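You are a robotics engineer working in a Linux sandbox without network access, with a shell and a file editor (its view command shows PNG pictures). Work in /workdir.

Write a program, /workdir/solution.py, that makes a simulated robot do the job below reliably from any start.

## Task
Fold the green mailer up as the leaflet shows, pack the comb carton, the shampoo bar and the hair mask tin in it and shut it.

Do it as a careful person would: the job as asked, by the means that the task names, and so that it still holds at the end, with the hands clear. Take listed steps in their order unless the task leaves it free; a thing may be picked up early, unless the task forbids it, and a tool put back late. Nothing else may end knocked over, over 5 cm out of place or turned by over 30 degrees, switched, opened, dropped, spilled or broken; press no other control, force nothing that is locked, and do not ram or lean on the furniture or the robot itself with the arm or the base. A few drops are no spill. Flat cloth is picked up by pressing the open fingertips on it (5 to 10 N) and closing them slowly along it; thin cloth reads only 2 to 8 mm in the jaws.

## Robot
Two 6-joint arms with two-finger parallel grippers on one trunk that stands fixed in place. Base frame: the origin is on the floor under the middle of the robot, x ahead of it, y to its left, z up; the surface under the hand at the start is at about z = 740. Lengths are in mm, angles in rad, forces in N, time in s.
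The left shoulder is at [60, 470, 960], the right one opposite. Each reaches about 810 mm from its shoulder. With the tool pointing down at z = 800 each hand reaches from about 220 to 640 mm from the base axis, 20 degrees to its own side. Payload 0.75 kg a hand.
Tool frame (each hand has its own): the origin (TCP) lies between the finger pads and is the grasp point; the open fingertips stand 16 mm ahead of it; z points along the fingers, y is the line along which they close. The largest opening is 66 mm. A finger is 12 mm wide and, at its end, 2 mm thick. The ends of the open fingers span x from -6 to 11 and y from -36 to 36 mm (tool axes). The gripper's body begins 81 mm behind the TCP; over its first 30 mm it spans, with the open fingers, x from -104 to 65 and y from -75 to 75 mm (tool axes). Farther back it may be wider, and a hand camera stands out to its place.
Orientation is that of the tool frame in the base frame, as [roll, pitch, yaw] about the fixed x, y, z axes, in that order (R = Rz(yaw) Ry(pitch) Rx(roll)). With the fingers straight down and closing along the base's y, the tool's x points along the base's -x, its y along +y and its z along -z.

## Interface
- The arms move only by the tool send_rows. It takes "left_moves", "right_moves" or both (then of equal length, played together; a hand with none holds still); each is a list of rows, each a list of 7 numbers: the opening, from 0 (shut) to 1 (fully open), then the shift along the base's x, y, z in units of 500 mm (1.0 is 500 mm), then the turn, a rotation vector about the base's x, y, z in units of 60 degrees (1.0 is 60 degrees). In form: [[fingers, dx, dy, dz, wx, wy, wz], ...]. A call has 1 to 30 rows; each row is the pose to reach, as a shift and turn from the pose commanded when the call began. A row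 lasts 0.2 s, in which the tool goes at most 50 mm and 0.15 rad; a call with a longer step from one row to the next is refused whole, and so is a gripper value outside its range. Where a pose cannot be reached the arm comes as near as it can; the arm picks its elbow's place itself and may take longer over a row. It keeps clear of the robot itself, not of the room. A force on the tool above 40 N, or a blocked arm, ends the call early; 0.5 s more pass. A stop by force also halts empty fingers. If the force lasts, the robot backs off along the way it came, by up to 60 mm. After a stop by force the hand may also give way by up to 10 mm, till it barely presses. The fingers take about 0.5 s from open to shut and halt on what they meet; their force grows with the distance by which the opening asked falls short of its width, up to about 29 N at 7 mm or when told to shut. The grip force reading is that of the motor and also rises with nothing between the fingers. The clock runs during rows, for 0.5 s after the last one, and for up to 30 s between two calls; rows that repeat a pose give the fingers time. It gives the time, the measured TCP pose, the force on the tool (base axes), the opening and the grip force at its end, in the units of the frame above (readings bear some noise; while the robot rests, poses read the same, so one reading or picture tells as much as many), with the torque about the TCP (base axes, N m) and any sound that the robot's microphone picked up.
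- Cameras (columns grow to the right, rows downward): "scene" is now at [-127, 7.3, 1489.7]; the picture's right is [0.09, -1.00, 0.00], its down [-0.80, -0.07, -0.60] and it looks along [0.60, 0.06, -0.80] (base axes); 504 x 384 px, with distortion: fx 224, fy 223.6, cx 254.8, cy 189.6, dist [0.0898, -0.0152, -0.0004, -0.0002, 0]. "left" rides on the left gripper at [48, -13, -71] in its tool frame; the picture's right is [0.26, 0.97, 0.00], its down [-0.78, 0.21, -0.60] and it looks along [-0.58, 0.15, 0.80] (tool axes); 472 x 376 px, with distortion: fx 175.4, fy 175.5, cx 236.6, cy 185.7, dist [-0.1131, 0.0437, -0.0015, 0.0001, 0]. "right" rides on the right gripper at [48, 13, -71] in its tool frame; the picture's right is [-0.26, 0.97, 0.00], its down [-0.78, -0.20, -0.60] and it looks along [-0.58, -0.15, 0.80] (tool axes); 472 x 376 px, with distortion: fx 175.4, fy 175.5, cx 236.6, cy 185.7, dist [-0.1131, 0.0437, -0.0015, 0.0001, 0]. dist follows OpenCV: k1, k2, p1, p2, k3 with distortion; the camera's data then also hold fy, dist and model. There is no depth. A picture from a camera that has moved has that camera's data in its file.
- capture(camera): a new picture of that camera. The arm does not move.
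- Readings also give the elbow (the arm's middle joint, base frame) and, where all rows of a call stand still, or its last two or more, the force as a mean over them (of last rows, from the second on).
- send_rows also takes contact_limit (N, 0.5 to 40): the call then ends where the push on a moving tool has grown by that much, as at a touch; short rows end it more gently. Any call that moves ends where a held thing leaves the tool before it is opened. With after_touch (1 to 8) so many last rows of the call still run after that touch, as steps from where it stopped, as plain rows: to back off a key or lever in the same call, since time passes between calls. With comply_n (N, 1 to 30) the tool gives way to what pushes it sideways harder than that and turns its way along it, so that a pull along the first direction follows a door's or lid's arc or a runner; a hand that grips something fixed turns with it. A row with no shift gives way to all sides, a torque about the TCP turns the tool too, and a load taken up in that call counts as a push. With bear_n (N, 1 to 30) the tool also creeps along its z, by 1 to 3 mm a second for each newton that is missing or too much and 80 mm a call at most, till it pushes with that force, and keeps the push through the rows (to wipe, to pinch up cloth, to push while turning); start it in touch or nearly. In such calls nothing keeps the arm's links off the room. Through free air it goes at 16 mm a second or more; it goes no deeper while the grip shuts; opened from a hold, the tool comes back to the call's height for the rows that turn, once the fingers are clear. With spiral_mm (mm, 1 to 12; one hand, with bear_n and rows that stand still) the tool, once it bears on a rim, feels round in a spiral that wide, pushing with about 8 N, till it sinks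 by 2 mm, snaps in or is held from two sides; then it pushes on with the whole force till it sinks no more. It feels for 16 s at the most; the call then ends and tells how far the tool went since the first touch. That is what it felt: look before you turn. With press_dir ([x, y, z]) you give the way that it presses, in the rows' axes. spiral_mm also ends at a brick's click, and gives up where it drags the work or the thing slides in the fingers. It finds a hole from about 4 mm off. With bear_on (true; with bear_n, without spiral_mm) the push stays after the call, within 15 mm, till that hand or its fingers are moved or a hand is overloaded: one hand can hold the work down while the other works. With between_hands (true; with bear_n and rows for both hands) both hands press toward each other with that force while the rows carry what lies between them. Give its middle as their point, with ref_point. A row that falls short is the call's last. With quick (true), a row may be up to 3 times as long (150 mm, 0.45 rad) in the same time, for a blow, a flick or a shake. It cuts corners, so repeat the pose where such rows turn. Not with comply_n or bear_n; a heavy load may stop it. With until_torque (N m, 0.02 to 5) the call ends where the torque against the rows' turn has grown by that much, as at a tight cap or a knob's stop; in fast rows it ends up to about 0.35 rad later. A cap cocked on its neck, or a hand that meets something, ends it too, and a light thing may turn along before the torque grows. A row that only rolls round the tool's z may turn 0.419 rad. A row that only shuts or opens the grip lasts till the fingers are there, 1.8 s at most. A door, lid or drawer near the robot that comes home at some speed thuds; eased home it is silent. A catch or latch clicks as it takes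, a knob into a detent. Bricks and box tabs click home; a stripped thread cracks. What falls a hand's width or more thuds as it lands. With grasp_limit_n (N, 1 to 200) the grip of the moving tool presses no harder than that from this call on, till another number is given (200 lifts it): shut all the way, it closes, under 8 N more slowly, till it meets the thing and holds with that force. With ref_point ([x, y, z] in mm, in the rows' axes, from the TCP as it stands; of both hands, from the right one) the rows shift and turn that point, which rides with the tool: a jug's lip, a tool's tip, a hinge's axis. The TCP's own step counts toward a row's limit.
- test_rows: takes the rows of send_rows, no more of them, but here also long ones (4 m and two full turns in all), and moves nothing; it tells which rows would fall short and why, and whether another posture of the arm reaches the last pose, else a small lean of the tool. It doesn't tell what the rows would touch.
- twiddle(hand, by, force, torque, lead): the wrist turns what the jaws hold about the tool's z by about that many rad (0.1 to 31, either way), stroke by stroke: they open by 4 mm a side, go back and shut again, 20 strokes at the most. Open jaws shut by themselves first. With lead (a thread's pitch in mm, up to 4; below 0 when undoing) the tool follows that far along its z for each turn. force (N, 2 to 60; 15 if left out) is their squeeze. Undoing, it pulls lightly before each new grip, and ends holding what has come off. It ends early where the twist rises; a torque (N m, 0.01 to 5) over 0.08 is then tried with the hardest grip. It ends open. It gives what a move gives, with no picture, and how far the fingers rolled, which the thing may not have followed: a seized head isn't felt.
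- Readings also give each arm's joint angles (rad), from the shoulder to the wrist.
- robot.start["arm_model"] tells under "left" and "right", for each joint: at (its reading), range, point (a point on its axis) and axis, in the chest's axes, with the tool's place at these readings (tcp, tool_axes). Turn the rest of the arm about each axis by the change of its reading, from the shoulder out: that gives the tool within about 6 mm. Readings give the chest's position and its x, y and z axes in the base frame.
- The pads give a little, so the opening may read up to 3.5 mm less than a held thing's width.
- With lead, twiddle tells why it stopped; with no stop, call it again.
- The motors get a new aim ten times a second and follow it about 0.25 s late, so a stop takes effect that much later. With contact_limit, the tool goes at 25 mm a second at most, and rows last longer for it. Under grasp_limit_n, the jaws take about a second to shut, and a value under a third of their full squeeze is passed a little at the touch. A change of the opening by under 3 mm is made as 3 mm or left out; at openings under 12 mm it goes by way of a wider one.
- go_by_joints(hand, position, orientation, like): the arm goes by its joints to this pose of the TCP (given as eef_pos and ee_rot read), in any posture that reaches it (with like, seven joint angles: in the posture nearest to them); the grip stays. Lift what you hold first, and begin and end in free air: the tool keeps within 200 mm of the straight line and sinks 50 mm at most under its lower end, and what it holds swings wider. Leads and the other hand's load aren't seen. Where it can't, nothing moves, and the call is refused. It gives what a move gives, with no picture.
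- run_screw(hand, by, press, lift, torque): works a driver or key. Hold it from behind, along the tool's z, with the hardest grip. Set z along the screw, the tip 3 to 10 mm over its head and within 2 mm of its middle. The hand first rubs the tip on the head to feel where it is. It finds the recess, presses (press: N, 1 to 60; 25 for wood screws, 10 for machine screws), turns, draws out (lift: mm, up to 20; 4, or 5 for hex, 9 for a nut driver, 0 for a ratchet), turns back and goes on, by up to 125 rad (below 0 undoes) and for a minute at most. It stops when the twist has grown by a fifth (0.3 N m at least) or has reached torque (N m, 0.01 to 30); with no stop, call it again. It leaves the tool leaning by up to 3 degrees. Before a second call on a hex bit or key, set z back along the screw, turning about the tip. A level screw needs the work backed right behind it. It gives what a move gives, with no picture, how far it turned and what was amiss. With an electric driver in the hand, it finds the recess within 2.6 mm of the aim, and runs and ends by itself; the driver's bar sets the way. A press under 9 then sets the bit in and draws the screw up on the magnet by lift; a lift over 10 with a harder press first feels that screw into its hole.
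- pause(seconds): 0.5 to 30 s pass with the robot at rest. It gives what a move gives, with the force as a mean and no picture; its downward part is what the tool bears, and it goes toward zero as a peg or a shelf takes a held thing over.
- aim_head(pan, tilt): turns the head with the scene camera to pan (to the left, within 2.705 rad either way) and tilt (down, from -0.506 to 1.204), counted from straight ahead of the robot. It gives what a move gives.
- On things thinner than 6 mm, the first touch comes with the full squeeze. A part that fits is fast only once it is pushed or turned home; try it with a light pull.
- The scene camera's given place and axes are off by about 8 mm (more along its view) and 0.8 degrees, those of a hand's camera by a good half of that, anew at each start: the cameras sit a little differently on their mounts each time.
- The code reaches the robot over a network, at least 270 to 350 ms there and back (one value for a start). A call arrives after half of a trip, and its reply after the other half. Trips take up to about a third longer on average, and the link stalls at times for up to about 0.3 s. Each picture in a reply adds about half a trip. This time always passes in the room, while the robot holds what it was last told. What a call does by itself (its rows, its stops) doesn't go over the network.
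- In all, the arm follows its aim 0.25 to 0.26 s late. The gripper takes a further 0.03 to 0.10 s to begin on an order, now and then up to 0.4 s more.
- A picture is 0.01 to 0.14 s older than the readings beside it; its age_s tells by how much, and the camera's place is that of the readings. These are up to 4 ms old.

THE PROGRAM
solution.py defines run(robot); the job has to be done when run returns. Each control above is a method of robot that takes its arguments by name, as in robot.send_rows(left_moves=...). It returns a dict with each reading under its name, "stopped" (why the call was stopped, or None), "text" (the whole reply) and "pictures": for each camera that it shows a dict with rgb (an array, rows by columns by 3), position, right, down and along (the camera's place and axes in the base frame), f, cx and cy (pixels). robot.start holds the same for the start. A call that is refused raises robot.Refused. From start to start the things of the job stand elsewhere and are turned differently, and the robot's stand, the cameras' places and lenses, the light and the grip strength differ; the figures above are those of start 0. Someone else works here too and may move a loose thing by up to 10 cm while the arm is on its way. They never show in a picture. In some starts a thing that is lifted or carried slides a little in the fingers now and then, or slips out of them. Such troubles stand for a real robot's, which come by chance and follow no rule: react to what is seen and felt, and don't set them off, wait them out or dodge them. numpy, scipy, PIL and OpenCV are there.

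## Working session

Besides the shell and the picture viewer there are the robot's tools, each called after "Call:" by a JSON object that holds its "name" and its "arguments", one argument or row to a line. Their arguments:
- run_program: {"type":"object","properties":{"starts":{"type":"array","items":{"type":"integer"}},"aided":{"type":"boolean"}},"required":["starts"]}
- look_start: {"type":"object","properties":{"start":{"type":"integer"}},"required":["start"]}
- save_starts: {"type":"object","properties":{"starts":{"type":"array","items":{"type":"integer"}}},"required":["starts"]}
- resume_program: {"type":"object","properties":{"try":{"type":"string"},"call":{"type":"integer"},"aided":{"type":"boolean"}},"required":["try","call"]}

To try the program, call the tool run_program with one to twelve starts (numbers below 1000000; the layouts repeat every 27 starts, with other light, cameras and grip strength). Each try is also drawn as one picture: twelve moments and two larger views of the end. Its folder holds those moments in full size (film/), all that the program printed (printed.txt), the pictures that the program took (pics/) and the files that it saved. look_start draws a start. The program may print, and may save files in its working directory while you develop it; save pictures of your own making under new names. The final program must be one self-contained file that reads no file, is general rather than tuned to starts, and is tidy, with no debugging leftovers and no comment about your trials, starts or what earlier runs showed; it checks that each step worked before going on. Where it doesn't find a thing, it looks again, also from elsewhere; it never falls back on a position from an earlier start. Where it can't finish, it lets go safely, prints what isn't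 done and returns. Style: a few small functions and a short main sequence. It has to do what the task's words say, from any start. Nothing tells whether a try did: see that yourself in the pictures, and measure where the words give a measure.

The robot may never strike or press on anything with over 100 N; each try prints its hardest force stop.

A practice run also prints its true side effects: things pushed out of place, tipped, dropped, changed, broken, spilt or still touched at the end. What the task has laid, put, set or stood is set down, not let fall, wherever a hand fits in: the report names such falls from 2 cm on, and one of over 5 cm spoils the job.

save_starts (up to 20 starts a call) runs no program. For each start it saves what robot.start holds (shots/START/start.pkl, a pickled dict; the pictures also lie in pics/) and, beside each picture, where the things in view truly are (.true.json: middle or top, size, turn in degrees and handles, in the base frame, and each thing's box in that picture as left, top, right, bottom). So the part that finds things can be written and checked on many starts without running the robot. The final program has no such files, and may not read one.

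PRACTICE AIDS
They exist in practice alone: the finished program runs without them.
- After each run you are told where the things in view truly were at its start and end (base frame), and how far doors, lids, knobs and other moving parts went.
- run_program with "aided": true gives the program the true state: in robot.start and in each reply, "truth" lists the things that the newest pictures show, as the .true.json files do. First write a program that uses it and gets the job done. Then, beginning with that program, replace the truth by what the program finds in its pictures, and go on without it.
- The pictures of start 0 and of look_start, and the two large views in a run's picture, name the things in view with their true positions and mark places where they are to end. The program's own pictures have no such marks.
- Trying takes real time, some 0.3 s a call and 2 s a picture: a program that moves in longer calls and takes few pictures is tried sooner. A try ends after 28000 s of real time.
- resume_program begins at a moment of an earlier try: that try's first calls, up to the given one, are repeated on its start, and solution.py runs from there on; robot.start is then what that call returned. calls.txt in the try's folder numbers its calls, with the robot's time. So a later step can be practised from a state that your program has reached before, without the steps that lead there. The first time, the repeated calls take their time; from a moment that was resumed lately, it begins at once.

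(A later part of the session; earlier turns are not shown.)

```bash
cd /workdir && cat src/a_geom.py src/b_arm.py src/dev.py 2>/dev/null; cat dev.py 2>/dev/null
```

```text
import re

import cv2
import numpy as np
from scipy.ndimage import map_coordinates
from scipy.spatial.transform import Rotation

# ---------------------------------------------------------------- geometry

X, Y, Z = np.eye(3)
LEFT, RIGHT = HANDS = ("left", "right")
SIDE = {LEFT: 1, RIGHT: -1}
TABLE = 740.0
DOWN = np.diag([-1.0, 1.0, -1.0])


class Failed(Exception):
    """A step did not work and cannot be made good."""


def require(condition, trouble):
    if not condition:
        raise Failed(trouble)


def unit(v):
    v = np.asarray(v, float)
    return v / np.linalg.norm(v)


def turn(vector):
    return cv2.Rodrigues(np.asarray(vector, float))[0]


def rot(axis, degrees):
    return turn(unit(axis) * np.radians(degrees))


def turn_vector(R):
    return Rotation.from_matrix(R).as_rotvec()


def frame(z, x):
    z = unit(z)
    x = unit(np.asarray(x, float) - np.dot(x, z) * z)
    return np.column_stack([x, np.cross(z, x), z])


def pose(p=(0, 0, 0), R=np.eye(3)):
    T = np.eye(4)
    T[:3, :3], T[:3, 3] = R, p
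    return T


def small(v):
    """The pose of a shift (mm) and a turn vector (degrees)."""
    return pose(v[:3], turn(np.radians(v[3:])))


def flat(x, y, yaw):
    return pose([x, y, TABLE], rot(Z, yaw))


def inv(T):
    return pose(-T[:3, :3].T @ T[:3, 3], T[:3, :3].T)


def apply(T, points):
    return np.asarray(points, float) @ T[:3, :3].T + T[:3, 3]


def diff(A, B):
    """Shift (mm) and turn (degrees) from A to B, in their common axes."""
    return np.r_[B[:3, 3] - A[:3, 3], np.degrees(turn_vector(B[:3, :3] @ A[:3, :3].T))]


def local(A, B):
    return diff(np.eye(4), inv(A) @ B)


def slid(T, x, y, yaw):
    return T @ small([x, y, 0, 0, 0, yaw])


def raised(T, height):
    return pose([0, 0, height]) @ T


def apart(A, B):
    """How far two poses are apart, in mm; a degree counts as one."""
    return np.linalg.norm(diff(A, B))


def mix(a, b, u):
    return a + (b - a) * u


def between(A, B, u):
    d = diff(A, B) * u
    return pose(A[:3, 3] + d[:3], turn(np.radians(d[3:])) @ A[:3, :3])


def sin(degrees):
    return np.sin(np.radians(degrees))


def cos(degrees):
    return np.cos(np.radians(degrees))


def descend(residuals, x, rounds):
    """Gauss-Newton; after the first rounds, residuals far over 3 count less."""
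    for i in range(rounds):
        r = residuals(x)
        J = np.column_stack([(residuals(x + e) - r) / 1e-3 for e in np.eye(len(x)) * 1e-3])
        w = 1 / np.hypot(1, r / 3) if i > 1 else np.ones(len(r))
        x = x - np.linalg.solve(J.T @ (J * w[:, None]), J.T @ (w * r))
    return x


# -------------------------------------------------------------- kinematics

LIMITS = np.array([[-3.054, 3.054], [-1.815, 1.222], [0.035, 3.107],
                   [-3.054, 3.054], [-1.833, 2.199], [-3.054, 3.054]])
LINKS = np.array([[0, 0, 0], [59.6, 0, 300], [0, 0, 200], [0, 0, 100], [0, 0, 104.7], [0, 0, 95]])


def shoulder(hand):
    return np.array([60.0, 470.0 * SIDE[hand], 960.0])


def forward(hand, q):
    roll, p, R = -SIDE[hand] * Z, shoulder(hand), np.eye(3)
    for axis, angle, link in zip((roll, Y, Y, roll, Y, roll), q, LINKS):
        R = R @ turn(axis * angle)
        p = p + R @ link
    return pose(p, R)


def inverse(hand, T):
    """Joint angles for a tool pose; beyond its reach the arm is stretched out."""
    w = T[:3, 3] - 199.7 * T[:3, 2] - shoulder(hand)
    a, b, bend = np.hypot(59.6, 300), 300.0, np.arctan2(59.6, 300)
    d = min(np.linalg.norm(w), a + b - 1e-6)
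    pan = np.arctan2(w[1], w[0])
    lift = np.arctan2(np.hypot(*w[:2]), w[2]) - np.arccos((a * a + d * d - b * b) / (2 * a * d)) - bend
    elbow = np.pi - np.arccos((a * a + b * b - d * d) / (2 * a * b)) + bend
    M = (turn(Z * pan) @ turn(Y * (lift + elbow))).T @ T[:3, :3]
    s = -SIDE[hand]
    return np.array([s * pan, lift, elbow, s * np.arctan2(M[1, 2], M[0, 2]),
                     np.arccos(np.clip(M[2, 2], -1, 1)), s * np.arctan2(M[2, 1], -M[2, 0])])


def margin(q):
    """How far (rad) a posture is from the joints' ends, a straight elbow and a straight wrist."""
    return min((q - LIMITS[:, 0]).min(), (LIMITS[:, 1] - q).min(), q[2] - 0.3, q[4] - 0.1)


# ------------------------------------------------------------------ motion

CAMERA = {h: pose([48, -13 * s, -71], frame([-0.576, 0.153 * s, 0.803], [0.256 * s, 0.967, 0]))
          for h, s in SIDE.items()}
ERROR_SPREAD = np.array([1, 1, 1, 4, 2, 3] + [6] * 3 + [0.5] * 3 + [3] * 3 + [0.3] * 3, float)
OPEN = 66.0
STIFFNESS = np.degrees([4500, 4500, 4500, 2000, 2000, 2000])
TIP = np.array([2.5, 0, 16])
WORK = pose([330, 0, TABLE])


def true_tool(hand, q, errors):
    """Where the tool truly is at read joint angles, given the joint and stand errors."""
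    return WORK @ small(errors[6:12]) @ inv(WORK) @ forward(hand, q + np.radians(errors[:6]))


def true_camera(hand, q, errors):
    return true_tool(hand, q, errors) @ CAMERA[hand] @ small(errors[12:])


def sag_and_friction(q):
    """By how much (rad) each joint hangs behind its command, and how wide its dead band is."""
    elbow = 306 * np.sin(q[1] + 0.196)
    load = 0.0078 * elbow + 0.0123 * (elbow + 300 * np.sin(q[1] + q[2]))
    return (np.radians([0, 0.19 * load, 0.27, 0, 0, 0]),
            np.radians([0.15, 0.35 + 0.11 * load, 0.42, 0.15, 0.22, 0.22]))


class Arm:
    """One arm: its calibration, where it is meant to be, and what it was last told."""

    def __init__(self, name, reading):
        self.name = name
        self.errors = np.zeros(18)
        self.read(reading)
        self.aim = self.q.copy()
        self.sent = forward(name, self.q)
        self.trim = np.zeros(6)
        self.opening = OPEN
        self.push = np.zeros(3)

    def read(self, reading):
        axes = Rotation.from_euler("xyz", reading[self.name + "_ee_rot"]).as_matrix()
        self.q = inverse(self.name, pose(reading[self.name + "_eef_pos"], axes))
        self.gap = reading[self.name + "_finger_gap"]
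        self.force = np.array(reading[self.name + "_wrist_force"])

    def joints(self, T):
        """The joint readings at which the tool truly stands at T."""
        stand = WORK @ small(self.errors[6:12]) @ inv(WORK)
        return inverse(self.name, inv(stand) @ T) - np.radians(self.errors[:6])

    @property
    def tool(self):
        return true_tool(self.name, self.q, self.errors)

    @property
    def goal(self):
        return true_tool(self.name, self.aim, self.errors)

    def give(self, q, push):
        """By how much the joints have to be led for the fingertips to push with a force."""
        if not push.any():
            return np.zeros(6)
        tips = np.array([apply(forward(self.name, q + e), TIP) for e in np.eye(7, 6) * 1e-4])
        return (tips[:6] - tips[6]) / 1e-4 @ push / STIFFNESS

    def commands(self, start, rows):
        """Poses to command for queued rows: each joint is led by its sag, its friction and the push."""
        at, lead, poses = start, np.zeros(6), []
        for q, _, push in rows:
            sag, friction = sag_and_friction(q)
            q = q + self.give(q, push)
            moving = abs(q - at) > 0.0012
            lead, at = np.where(moving, np.sign(q - at), lead), np.where(moving, q, at)
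            poses.append(forward(self.name, q - sag + self.trim + lead * friction))
        return poses


class Rig:
    """Both arms. Moves are queued as true tool poses and sent together."""

    def __init__(self, robot):
        self.robot = robot
        self.arms = {h: Arm(h, robot.start) for h in HANDS}
        self.queue, self.origin, self.reply = [], None, robot.start
        self.heard = ""

    def __getitem__(self, hand):
        return self.arms[hand]

    def take(self, reply):
        self.reply = reply
        self.heard += "".join(line for line in reply["text"].splitlines() if line.startswith("heard"))
        for arm in self.arms.values():
            arm.read(reply)

    def command(self, hand, T):
        """Commands a pose outright, where rows can only shift what was commanded before."""
        self.take(self.robot.go_by_joints(hand=hand, position=T[:3, 3].tolist(), like=self.reply[hand + "_joint angles"],
                                          orientation=Rotation.from_matrix(T[:3, :3]).as_euler("xyz").tolist()))
        self[hand].sent = T

    def home(self, hand, T):
        self.run()
        self.command(hand, T)
        self[hand].aim = self[hand].q.copy()

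    def go(self, paths, speed=120, opening=None, push=None, rest=0):
        """Queues a move. A path is a pose, reached straight, or a function of 0..1 that gives poses."""
        if not self.queue:
            self.origin = {h: self[h].aim + self[h].give(self[h].aim, self[h].push) for h in HANDS}
        tracks, cost = {}, np.zeros(24)
        for hand, path in paths.items():
            if not callable(path):
                path = lambda u, A=self[hand].goal, B=path: between(A, B, u)
            poses = [self[hand].goal] + [path(u) for u in np.arange(1, 25) / 24]
            track = np.array([self[hand].aim] + [self[hand].joints(T) for T in poses[1:]])
            if min(map(margin, track[1:])) < 0.02 or abs(np.diff(track, axis=0)).max() > 1:
                raise Failed(f"the {hand} hand cannot reach {poses[-1][:3, 3].round()}")
            steps = np.array([diff(A, B) for A, B in zip(poses, poses[1:])])
            cost = np.max([cost, np.linalg.norm(steps[:, :3], axis=1) / (0.2 * speed),
                           np.linalg.norm(steps[:, 3:], axis=1) / min(5.0, 0.08 * speed),
                           abs(np.diff(track, axis=0)).max(1) / 0.2], axis=0)
            tracks[hand] = track
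        for hand, width in (opening or {}).items():
            self[hand].opening = width
        for hand, force in (push or {}).items():
            self[hand].push = np.array(force, float)
        time = np.r_[0, np.cumsum(cost + 1e-6)]
        for t in np.linspace(0, time[-1], int(time[-1]) + 2)[1:].tolist() + [time[-1]] * rest:
            for hand, track in tracks.items():
                self[hand].aim = np.array([np.interp(t, time, joint) for joint in track.T])
            self.queue.append({h: (self[h].aim, self[h].opening, self[h].push) for h in HANDS})

    def run(self, **options):
        """Sends what is queued."""
        queue, self.queue = self.queue, []
        if not queue:
            return
        poses = {h: self[h].commands(self.origin[h], [row[h] for row in queue]) for h in HANDS}
        rows = [{h: (row[h][1], poses[h][i]) for h in HANDS} for i, row in enumerate(queue)]
        while rows:
            rows = self.divided(rows)
            rows = rows[self.send(rows[:30], options):]

    def divided(self, rows):
        """The rows, with more of them between those that lie too far apart."""
        result = [{h: (0, self[h].sent) for h in HANDS}]
        for row in rows:
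            last = result[-1]
            steps = np.array([diff(last[h][1], row[h][1]) for h in HANDS]).reshape(2, 2, 3)
            parts = int((np.linalg.norm(steps, axis=2) / [48, 8]).max()) + 1
            result += [{h: (row[h][0], between(last[h][1], row[h][1], (k + 1) / parts)) for h in HANDS}
                       for k in range(parts)]
        return result[1:]

    def send(self, rows, options):
        """Sends rows and tells how many of them were done."""
        moves = {h + "_moves": [[row[h][0] / OPEN, *diff(self[h].sent, row[h][1]) / [500, 500, 500, 60, 60, 60]]
                                for row in rows] for h in HANDS}
        self.take(self.robot.send_rows(**moves, **options))
        stop = self.reply["stopped"] or ""
        moved = [h for h in HANDS if h in stop or any(apart(self[h].sent, row[h][1]) > 0.5 for row in rows)]
        for hand in HANDS:
            self[hand].sent = rows[-1][hand][1]
        if "left the tool" in stop:
            done = max(1, int(re.search(r"row (\d+)", stop)[1]) - 1)
            for hand in moved:
                self.command(hand, rows[done - 1][hand][1])
            return done
        short = [float(mm) for mm in re.findall(r"short by ([\d.]+) mm", self.reply["text"])]
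        for arm in map(self.arms.get, moved if stop or short else []):
            self.command(arm.name, forward(arm.name, arm.q - sag_and_friction(arm.q)[0]))
            if stop or max(short) > 18:
                arm.aim, arm.push = arm.q.copy(), np.zeros(3)
        require(not stop and max(short, default=0) <= 18, stop or "a pose was out of reach")
        return len(rows)

    def settle(self, hand):
        """Lets a free hand come to rest, so that its next move is led from where it truly is."""
        self.go({}, rest=1)
        self.run()
        self[hand].aim = self[hand].q.copy()

    def look(self, camera):
        self.run()
        return self.robot.capture(camera=camera)["pictures"][camera]


# ---- development helpers
np.set_printoptions(precision=1,suppress=True,linewidth=200)
import pickle, base64, zlib, traceback, sys
class Spy:
    """Counts calls, logs replies and truth."""
    def __init__(s,robot,n=0):
        s.r=robot; s.start=robot.start; s.Refused=robot.Refused; s.n=n; s.log=[]; s.truth={}; s.note(robot.start); s.t=robot.start.get('t',0)
    def note(s,o):
        for t in o.get('truth') or []: s.truth[t['name'].replace('green mailer ','')]=dict(t,n=s.n)
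    def __getattr__(s,name):
        f=getattr(s.r,name)
        def call(**k):
            o=f(**k); s.n+=1; s.note(o); s.t=o.get('t',s.t)
            s.log.append((s.n,name,k,o))
            if name=='send_rows':
                extra=[l for l in o['text'].split('\n') if not l.startswith(('t:','left_','right_','chest','head','left joints allow','right joints allow'))]
                if extra: print('   [%d]'%s.n,extra)
            return o
        return call
SHORT={'front wall':'F','back wall':'B','left front ear':'lfe','right front ear':'rfe','left back ear':'lbe','right back ear':'rbe','left outer wall':'LO','left wall top':'LT','left inner wall':'LI','right outer wall':'RO','right wall top':'RT','right inner wall':'RI','lid':'lid','left lid wing':'lw','right lid wing':'rw','tuck flap':'tuck'}
OUT=[]
def say(*a):
    OUT.append(' '.join(str(x) for x in a)); print(*a)
def tell(rig,label='',cams=(),B=None):
    rig.run(); r=rig.robot; n0=r.n
    for c in cams: rig.look(c)
    T=r.truth; m=T.get('green mailer')
    s='[%d %.0fs] %s '%(r.n,r.t,label)
    if m: s+='box%s %d t%d%s | '%([int(v) for v in m['centre']],m['yaw'],m['tilt'],'' if m['n']>=n0 else '?')
    s+=' '.join('%s%d'%(v,T[k]['now']) for k,v in SHORT.items() if k in T and T[k]['n']>=n0 and abs(T[k]['now'])>=1)
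    if B is not None and m:
        for g in GOODS:
            t=T.get(g)
            if t and t['n']>n0 and np.hypot(*np.subtract(t['centre'],m['centre'])[:2])<110: s+=' %s%s t%d'%(g[:4],apply(inv(flat(*m['centre'][:2],m['yaw'])),t['centre']).astype(int),t['tilt'])
    for h in HANDS:
        a=rig[h]
        if a.tool[2,3]<950: s+=' | %s %s e%s F%s g%.0f'%(h[0],np.round(apply(inv(B) if B is not None else np.eye(4),apply(a.tool,TIPDEV))).astype(int),np.round((inv(B)[:3,:3] if B is not None else np.eye(3))@diff(a.goal,a.tool)[:3]).astype(int),np.round(a.force).astype(int),a.gap)
    say(s)
TIPDEV=np.array([2.5,0,16.])
STATES={}
def keep(rig,**k):
    rig.run(); r=rig.robot; rig.robot=None; rep=rig.reply; rig.reply=None
    STATES[r.n]=pickle.dumps(dict(rig=rig,**k)); rig.robot=r; rig.reply=rep; say('KEPT at call',r.n)
class _U(pickle.Unpickler):
    def find_class(s,m,n): return globals()[n] if n in ('Rig','Arm','Survey','Mailer','Job') else super().find_class(m,n)
def dev(robot,fn):
    import io
    sys.modules.setdefault(__name__,type(sys)(__name__)).__dict__.update({k:v for k,v in globals().items() if isinstance(v,type)})
    st=globals().get('RESUME')
    spy=Spy(robot,st[0] if st else 0)
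    try:
        if st:
            k=_U(io.BytesIO(zlib.decompress(base64.b64decode(st[1])))).load(); k['rig'].robot=spy; k['rig'].reply=robot.start; fn(**k)
        else: fn(Rig(spy))
    except Exception: say('EXC',str(sys.exc_info()[1])[:90],[(f.name,f.lineno) for f in traceback.extract_tb(sys.exc_info()[2])[2:]])
    pickle.dump(STATES,open('states.pkl','wb')); pickle.dump(spy.log,open('log.pkl','wb')); open('out.txt','w').write('\n'.join(OUT)+'\n')
    print('\n'*3000)

DRY=False
def _note(self,label,*cams):
    tell(self.rig,label,cams,self.box)
LONG={'front':'front wall','back':'back wall','tuck':'tuck flap','lid':'lid'}
for _s in ('left','right'): LONG.update({_s+' front ear':_s+' front ear',_s+' back ear':_s+' back ear',_s+' outer':_s+' outer wall',_s+' top':_s+' wall top',_s+' inner':_s+' inner wall',_s+' wing':_s+' lid wing'})
_real_locate=Job.locate
def _locate(self,cams=HANDS,doubts={},**k):
    if DRY: return True
    B0=self.box; n0=self.rig.robot.n; r=_real_locate(self,cams,doubts,**k); T=self.rig.robot.truth; m=T.get('green mailer')
    s='   [%d] moved %s sd%s fit%.2f'%(self.rig.robot.n,local(B0,self.box)[[0,1,5]],np.array([self.errors[k] for k in('x','y','yaw')]),self.share)
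    if m and m['n']>n0 and hasattr(self,'gauge'): s+=' err%s'%local(self.gauge@flat(m['centre'][0],m['centre'][1],m['yaw']),self.box)[[0,1,5]]
    for n in doubts: t=T.get(LONG[n]); s+=' %s %.0f~%.0f(%s)'%(SHORT[LONG[n]],self.angles[n],self.errors[n],'%.0f'%t['now'] if t and t['n']>n0 else '?')
    say(s); return r
def newjob(rig):
    j=Job(rig)
    rig.look('scene'); m=rig.robot.truth['green mailer']; j.gauge=j.box@inv(flat(m['centre'][0],m['centre'][1],m['yaw'])); say('gauge',local(flat(m['centre'][0],m['centre'][1],m['yaw']),j.box)[[0,1,5]],'t',rig.robot.t)
    return j
def _seen(self,name,G):
    if DRY: return
    t=self.rig.robot.truth.get(name); s='   [%d] %s '%(self.rig.robot.n,name)
    if G is None: s+='NOT SEEN'
    else:
        s+='moved %s'%diff(self.goods[name],G)[:2]
        if t and t['n']>=self.rig.robot.n: e=diff(self.gauge@flat(*t['centre'][:2],t['yaw']),G); s+=' err%s %.0f'%(e[:2],0 if name==TIN else (e[5]+90)%180-90)
    say(s)
_pinch=Job.pinch
Job.pinch=lambda s,*a:_pinch(s,*a) or DRY
Job.seen=_seen
Job.note=_note; Job.locate=_locate
Job.keep=lambda s:keep(s.rig,j=s)
```

```bash
cd /workdir && cat src/c_model.py src/c_see.py src/c_track.py src/c_wares.py
```

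```text
# ------------------------------------------------------------ mailer model
# The mailer's own frame: origin under the middle of its floor, x to its right, y to its lid.

def mirrored(half):
    return half + [(-x, y) for x, y in half[::-1]]


def panel_table():
    """name: (parent, point of the crease, direction in which the panel lies from it, outline)."""
    table = {
        "floor": (None, (0, 0), (0, 1), mirrored([(93, -59), (93, 59)])),
        "front": ("floor", (0, -59), (0, -1), mirrored([(10, -130), (90, -130), (90, -59)])),
        "back": ("floor", (0, 59), (0, 1), mirrored([(90, 59), (90, 130)])),
        "lid": ("back", (0, 130), (0, 1), mirrored([(82, 130), (82, 245)])),
        "tuck": ("lid", (0, 245), (0, 1), mirrored([(76, 245), (76, 290), (73.6, 299), (67, 305.6), (58, 308)]))}
    ear = [(90, 62.5), (143, 62.5), (143, 111), (118, 126.5), (90, 128)]
    for side, s in (("right", 1), ("left", -1)):
        for name, parent, outline in (
                ("front ear", "front", [(x, -y) for x, y in ear[::-1]]), ("back ear", "back", ear),
                ("outer", "floor", [(93, -60.5), (164, -60.5), (164, 60.5), (93, 60.5)]),
                ("top", side + " outer", [(164, -57), (171, -57), (171, 57), (164, 57)]),
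                ("inner", side + " top", [(171, -55), (241, -55), (241, 55), (171, 55)]),
                ("wing", "lid", [(82, 133), (96, 136), (108, 142), (125, 157), (143, 180), (143, 215), (82, 237)])):
            table[f"{side} {name}"] = (parent, (s * outline[0][0], 0), (s, 0), [(s * x, y) for x, y in outline[::s]])
    return table


PANELS = panel_table()


def panel_poses(angles):
    """For each panel, the move from its place in the flat blank to its place at these crease angles."""
    poses = {None: np.eye(4)}
    for name, (parent, point, way, _) in PANELS.items():
        crease = pose([*point, 1.5])
        poses[name] = poses[parent] @ crease @ pose(R=rot([way[1], -way[0], 0], angles.get(name, 0))) @ inv(crease)
    return poses


# ------------------------------------------------------------------ vision
# The mailer's own frame: origin under the middle of its floor, x to its right, y to its lid.

CARD = 3.0
HALF_OUTLINE = [
    [(10, -130), (90, -130)], [(92, -128), (118, -126.5), (143, -111), (143, -62.5)],
    [(145, -60.5), (164, -60.5)], [(172, -55), (241, -55), (241, -46)], [(241, -17), (241, 17)],
    [(241, 46), (241, 55), (172, 55)], [(164, 60.5), (145, 60.5)],
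    [(143, 62.5), (143, 111), (118, 126.5), (98, 128)],
    [(96, 136), (108, 142), (125, 157), (143, 180), (143, 215), (83, 237)],
    [(76, 247), (76, 290), (73.6, 299), (67, 305.6), (58, 308), (0, 308)]]


def outline_points(step=3.0):
    """Points on the flat blank's rim, and the rim's outward normals there."""
    points, normals = [], []
    for line in HALF_OUTLINE:
        for a, b in zip(np.array(line[:-1], float), np.array(line[1:], float)):
            n, d = max(int(np.linalg.norm(b - a) / step), 1), unit(b - a)
            for x, y in a + (np.arange(n)[:, None] + 0.5) / n * (b - a):
                points += [[x, y, CARD], [-x, y, CARD]]
                normals += [[d[1], -d[0], 0], [-d[1], -d[0], 0]]
    return np.array(points), np.array(normals)


RIM, RIM_OUT = outline_points()


def camera_pose(picture):
    return pose(picture["position"], frame(picture["along"], picture["right"]))


def project(picture, camera, points):
    """Pixels of points, for a camera whose pose is given in the points' frame."""
    p = apply(inv(camera), points)
    depth = np.maximum(p[..., 2], 1e-3)
    x, y = np.clip(p[..., 0] / depth, -9, 9), np.clip(p[..., 1] / depth, -9, 9)
    k1, k2, p1, p2, _ = picture.get("dist", np.zeros(5))
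    r = x * x + y * y
    k = 1 + k1 * np.minimum(r, 4) + k2 * np.minimum(r, 4) ** 2
    u = x * k + 2 * p1 * x * y + p2 * (r + 2 * x * x)
    v = y * k + p1 * (r + 2 * y * y) + 2 * p2 * x * y
    return np.stack([u * picture["f"] + picture["cx"], v * picture.get("fy", picture["f"]) + picture["cy"]], -1)


def sample(image, pixels, outside=0.0):
    return map_coordinates(image, [pixels[..., 1], pixels[..., 0]], order=1, cval=outside)


def greenness(picture):
    """Above 0.1 on the mailer, under -0.06 on the wood, near 0 on the robot."""
    rgb = cv2.GaussianBlur(picture["rgb"].astype(np.float32), (0, 0), 0.6)
    return (rgb[..., 1] - rgb[..., 0]) / (rgb[..., 1] + rgb[..., 0] + 25)


def rim_score(picture, cameras, inset):
    """For each camera pose (mailer's frame), how much of the rim has green inside and wood outside."""
    signed = cv2.GaussianBlur(np.clip((greenness(picture) - 0.02) * 10, -1, 1), (0, 0), 1.5)
    pairs = RIM[::3] + np.array([-inset, inset])[:, None, None] * RIM_OUT[::3]
    values = sample(signed, np.array([project(picture, C, pairs) for C in cameras]))
    return (np.maximum(values[:, 0], 0) * np.maximum(-values[:, 1], 0)).sum(1)


def grid(*axes):
    return np.stack(np.meshgrid(*axes), -1).reshape(-1, len(axes))


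def find_rim(picture, camera, green, reach):
    """The rim points that show near their projections: (points, pixels, normals in the picture)."""
    pixels = project(picture, camera, RIM)
    along = project(picture, camera, RIM + np.cross(RIM_OUT, Z)) - pixels
    normals = along[:, ::-1] * [1, -1] / (np.linalg.norm(along, axis=1, keepdims=True) + 1e-9)
    normals *= np.sign(np.sum(normals * (project(picture, camera, RIM + RIM_OUT) - pixels), 1, keepdims=True))
    s = np.arange(-reach - 2, reach + 2.01, 0.5)
    g = sample(green, pixels[:, None] + s[:, None] * normals[:, None], np.nan)
    drop = np.nan_to_num(np.where((g[:, :-8] > 0.1) & (g[:, 8:] < -0.05), g[:, 3:-5] - g[:, 5:-3], 0))
    weight = drop * (abs(np.arange(drop.shape[1]) - drop.argmax(1)[:, None]) <= 2)
    found = drop.max(1) > 0.03
    shift = (weight * s[4:-4]).sum(1)[found] / weight.sum(1)[found]
    return RIM[found], pixels[found] + shift[:, None] * normals[found], normals[found]


def fit_blank(picture, camera, reaches=(10, 7, 5, 3, 3)):
    """The camera's pose in the flat blank's frame, a whitening matrix of its error, and the points that fit."""
    green = greenness(picture)
    for reach in reaches:
        points, pixels, normals = find_rim(picture, camera, green, reach)
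        off = lambda C: np.sum((project(picture, C, points) - pixels) * normals, 1)
        for _ in range(3):
            r = off(camera)
            J = np.column_stack([(off(camera @ small(e)) - r) / 0.01 for e in np.eye(6) * 0.01])
            w = 1 / (1 + (5 * r / reach) ** 2)
            H = J.T @ (J * w[:, None]) + np.eye(6) * 0.01
            camera = camera @ small(-np.linalg.solve(H, J.T @ (w * r)))
    spread = np.linalg.inv(H) * 1.2 + np.diag([0.5, 0.5, 0.5, 0.1, 0.1, 0.1]) ** 2
    return camera, np.linalg.cholesky(np.linalg.inv(spread)).T, int((abs(r) < 0.8).sum())


def blank_from_hand(picture, camera, doubt):
    """Fits the blank from a camera pose (blank's frame) whose axes may be off by doubt degrees."""
    for span, count, inset in ((doubt, int(doubt) + 2, 9), (1.5, 4, 6)):
        steps = np.linspace(-span, span, count)
        tried = [camera @ small(np.r_[0, 0, 0, t]) for t in grid(steps, steps, steps)]
        camera = tried[rim_score(picture, tried, inset).argmax()]
    return fit_blank(picture, camera)


# ------------------------------------------- the partly folded mailer's pose

def rays_of(picture, pixels):
    """Unit rays, in the camera's axes, through pixels."""
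    if not len(pixels):
        return np.zeros((0, 3))
    K = np.array([[picture["f"], 0, picture["cx"]], [0, picture.get("fy", picture["f"]), picture["cy"]], [0, 0, 1]])
    flat_rays = cv2.undistortPointsIter(np.array(pixels, float).reshape(-1, 1, 2), K, np.array(picture["dist"], float),
                                        None, None, (cv2.TERM_CRITERIA_COUNT, 20, 0))[:, 0]
    rays = np.c_[flat_rays, np.ones(len(flat_rays))]
    return rays / np.linalg.norm(rays, axis=1, keepdims=True)


def green_border(picture, most=500):
    """The pixels at which the mailer's green meets the table's wood, and the way out of the green there."""
    green = greenness(picture)
    mask = np.uint8(green > 0.03)
    rows, columns = np.nonzero(mask - cv2.erode(mask, cv2.getStructuringElement(cv2.MORPH_CROSS, (3, 3))))
    slope = np.stack(np.gradient(cv2.GaussianBlur(green, (0, 0), 1.3))[::-1], -1)[rows, columns]
    out = -slope / (np.linalg.norm(slope, axis=1, keepdims=True) + 1e-9)
    pixels = np.c_[columns, rows]
    line = lambda steps: pixels[:, None] + np.array(steps)[:, None] * out[:, None]
    g = sample(green, line([-2, 3, 5, 7]), np.nan)
    d = sample(picture["rgb"] @ np.array([-1.0, 1, 0]), line(np.arange(-2, 3.1, 0.5)))
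    inside = np.clip((d - d[:, -1:]) / np.maximum(d[:, :1] - d[:, -1:], 1), 0, 1).sum(1) * 0.5 - 2.25
    good = np.flatnonzero((g[:, 0] > 0.1) & (g[:, 1:].max(1) < -0.05))
    good = good[::len(good) // most + 1]
    return pixels[good] + inside[good, None] * out[good], out[good]


SLOTS = [[(x - 2.4, y - 13), (x + 2.4, y - 13), (x + 2.4, y + 13), (x - 2.4, y + 13)]
         for x in (-85.9, 85.9) for y in (-31.5, 31.5)]
CORNERS = np.array([[[*outline[min(i, len(outline) - 1)], 0, 1] for i in range(10)]
                    for outline in SLOTS + [panel[3] for panel in PANELS.values()]], float)


def beyond(poses, eye, rays):
    """By what angle each ray from eye passes outside each panel; below 0 it meets the panel."""
    poses = poses[[0] * len(SLOTS) + list(range(len(poses)))]
    facing = np.sign(np.einsum("pi,pi->p", eye - poses[:, :3, 3], poses[:, :3, 2]) - CARD / 2)
    corners = CORNERS + np.where(facing > 0, CARD, 0)[:, None, None] * np.array([0, 0, 1, 0])
    corners = np.einsum("pij,pkj->pki", poses[:, :3], corners) - eye
    normals = np.cross(corners, np.roll(corners, -1, 1)) * facing[:, None, None]
    size = np.linalg.norm(normals, axis=2, keepdims=True)
    slots, panels = np.split((normals / (size + 1e-9) @ rays.T - (size < 1e-6)).max(1), [len(SLOTS)])
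    panels[0] = np.maximum(panels[0], -slots.min(0))
    return panels


class View:
    """A picture with the true pose of its camera."""

    def __init__(self, picture, camera):
        self.picture, self.camera = picture, camera
        border, out = green_border(picture)
        self.rays = rays_of(picture, border)
        self.out = rays_of(picture, border + out) - self.rays
        self.pixel = np.linalg.norm(self.out, axis=1)

    def misses(self, poses, shift=np.zeros(6), step=0.0):
        """By how many pixels the border, moved out by step, lies outside the panels."""
        camera = self.camera @ small(shift)
        rays = self.rays + np.reshape(step, (-1, 1)) * self.out
        return beyond(poses, camera[:3, 3], rays @ camera[:3, :3].T).min(0) / self.pixel


def placed(box, angles):
    poses = panel_poses(angles)
    return box @ np.array([poses[name] for name in PANELS])


def fit_mailer(views, box, angles, doubts, slide=10):
    """The pose and crease angles that fit the views, their standard errors, and the share of the border that fits."""
    names = list(doubts)
    scale = np.array([slide, slide, slide / 2.5] + [doubts[name] for name in names])
    n, wobble = len(scale), np.array([0.7] * 3 + [0.2] * 3)

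    def state(x):
        dx, dy, yaw, *folds = x[:n] * scale
        return (slid(box, dx, dy, yaw),
                {**angles, **{name: angles.get(name, 0) + fold for name, fold in zip(names, folds)}})

    x = np.zeros(n + 6 * len(views))
    for width in (16, 16, 12, 8, 8, 5, 3, 2, 1.5, 1.5):
        models = [placed(*state(x + e)) for e in np.eye(n + 1, len(x), -1) * 0.01]
        H, slope, fitting = np.eye(len(x)), x.copy(), []
        for i, view in enumerate(views):
            own = slice(n + 6 * i, n + 6 * i + 6)
            r = view.misses(models[0], x[own] * wobble)
            J = np.zeros((len(r), len(x)))
            J[:, :n] = np.transpose([view.misses(model, x[own] * wobble) - r for model in models[1:]]) / 0.01
            J[:, own] = np.transpose([view.misses(models[0], (x[own] + e) * wobble) - r for e in np.eye(6) * 0.1]) / 0.1
            open_beyond = view.misses(models[0], x[own] * wobble, 4 - np.minimum(r, 0)) > np.maximum(r, 0) + 1
            w = open_beyond / (1 + (r / width) ** 2) ** 2 / (2 + width) ** 2 * (abs(J).max(1, initial=0) < 150)
            H += J.T @ (J * w[:, None])
            slope += J.T @ (w * r)
            fitting += list(open_beyond & (abs(r) < 2))
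        x -= np.linalg.solve(H, slope)
    errors = np.sqrt(np.diag(np.linalg.inv(H)))[:n] * scale
    return *state(x), dict(zip(["x", "y", "yaw"] + names, errors)), np.mean(fitting or 0)


def inner_points(angles):
    """Points spread over all panels, in the mailer's frame."""
    cells, poses = grid(np.arange(-234, 240, 18.0), np.arange(-127, 308, 18.0)), panel_poses(angles)
    inside = lambda outline: [cv2.pointPolygonTest(np.float32(outline), tuple(c), False) > 0 for c in cells]
    return np.vstack([apply(poses[name], np.c_[cells, 0 * cells[:, 0]][inside(panel[3])]) for name, panel in PANELS.items()])


def search_mailer(picture, camera, angles, guess, span, turning):
    """The pose within span (mm) and turning (degrees) of a guess at which the mailer covers most green; or None."""
    green, points = greenness(picture), inner_points(angles)
    signed = cv2.GaussianBlur(np.float32(green > 0.08) - np.float32(green < -0.06), (0, 0), 2)
    best = guess
    for step, reach, turns in ((20, span, turning), (6, 24, 10), (2, 6, 3)):
        shifts = np.arange(-reach, reach + 1, step)
        tried = [slid(best, *move) for move in grid(shifts, shifts, np.arange(-turns, turns + 0.1, step / 2.5))]
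        scores = sample(signed, project(picture, camera, np.array([apply(T, points) for T in tried]))).mean(1)
        best = tried[scores.argmax()]
    return best if scores.max() > 0.4 else None


# --------------------------------------------------------------- the goods
# A good's own frame: origin under its middle, x along its length.

COMB, SHAMPOO, TIN = "comb carton", "shampoo bar", "hair mask tin"
GOODS = {COMB: (110, 42, 16), SHAMPOO: (72, 48, 20), TIN: (56, 56, 18)}
# The least and most redness, yellowness and lightness, beside the table's wood.
COLOURS = {COMB: ([-0.2, 0.33, -1.5], [0.25, 9, 9]), SHAMPOO: ([0.17, -9, -2], [9, -0.17, 9]),
           TIN: ([-0.35, -0.5, -0.02], [-0.1, -0.13, 9]), "wood": ([-0.09, -0.14, -0.7], [0.15, 0.15, 0.4]),
           "glare": ([-0.35, -0.5, 0.3], [9, 9, 9])}


def colour_mask(picture, name):
    r, g, b = np.log(cv2.GaussianBlur(picture["rgb"].astype(np.float32), (0, 0), 0.7) + 8).transpose(2, 0, 1)
    colour = np.stack([r - g, g - b, g], -1)
    wood = colour[(colour > [0.15, 0.2, 4.1]).all(-1) & (g - b < 0.65)]
    if len(wood):
        colour -= np.median(wood, axis=0)
    return np.float32(((colour > COLOURS[name][0]) & (colour < COLOURS[name][1])).all(-1))


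def rim_of(name):
    """Points round a good's foot, and the outward normals there."""
    length, width, _ = GOODS[name]
    if name == TIN:
        normals = np.array([rot(Z, angle) @ X for angle in range(0, 360, 10)])
        return normals * (width / 2 - 1), normals
    sides = [(s * n * a / 2 + t * np.cross(Z, n) * b / 2, s * n) for n, a, b in ((X, length, width), (Y, width, length))
             for s in (-1, 1) for t in np.linspace(-0.75, 0.75, 9)]
    return np.array(sides).transpose(1, 0, 2)


def find_good(name, picture, camera, middle=(430, -200), span=(300, 600), foot=TABLE):
    """The pose of a good that stands at the height foot, within span of middle; or None."""
    mask, (points, normals), height = colour_mask(picture, name), rim_of(name), GOODS[name][2]
    cells = grid(*(np.arange(m - s, m + s, 6.0) for m, s in zip(middle, span)), [foot + height])
    cells = cells[sample(cv2.blur(mask, (5, 5)), project(picture, camera, cells)) > 0.2]
    if not len(cells):
        return None
    if name != TIN:
        mask = np.maximum(mask, 0.85 * colour_mask(picture, "glare"))
    mask = cv2.GaussianBlur(mask, (0, 0), 1)

    def scores(tried, inset):
        axes = Rotation.from_rotvec(np.radians(tried[:, 2:]) * Z).as_matrix().transpose(0, 2, 1)
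        rim, out = points @ axes + np.c_[tried[:, :2], 0 * tried[:, 2] + foot][:, None], normals @ axes
        rim[..., 2] += height * ((np.sum(out * (camera[:3, 3] - rim), -1) < 0) | (name == TIN))
        inside, outside = (sample(mask, project(picture, camera, rim + d * out), d > 0) for d in (-inset, inset))
        return np.mean(inside * (1 - outside), axis=1)

    turning = name != TIN
    tried = np.array([[x, y, yaw] for x, y, _ in cells for yaw in range(0, 1 + 170 * turning, 15)])
    best = tried[scores(tried, 7).argmax()]
    for step, inset in ((2, 4), (0.7, 2), (0.3, 1.5)):
        tried = best + step * grid(range(-3, 4), range(-3, 4), np.arange(-3 * turning, 3 * turning + 1) * 1.5)
        best = tried[scores(tried, inset).argmax()]
    return pose([*best[:2], foot], rot(Z, best[2])) if scores(best[None], 6)[0] > 0.6 else None
```

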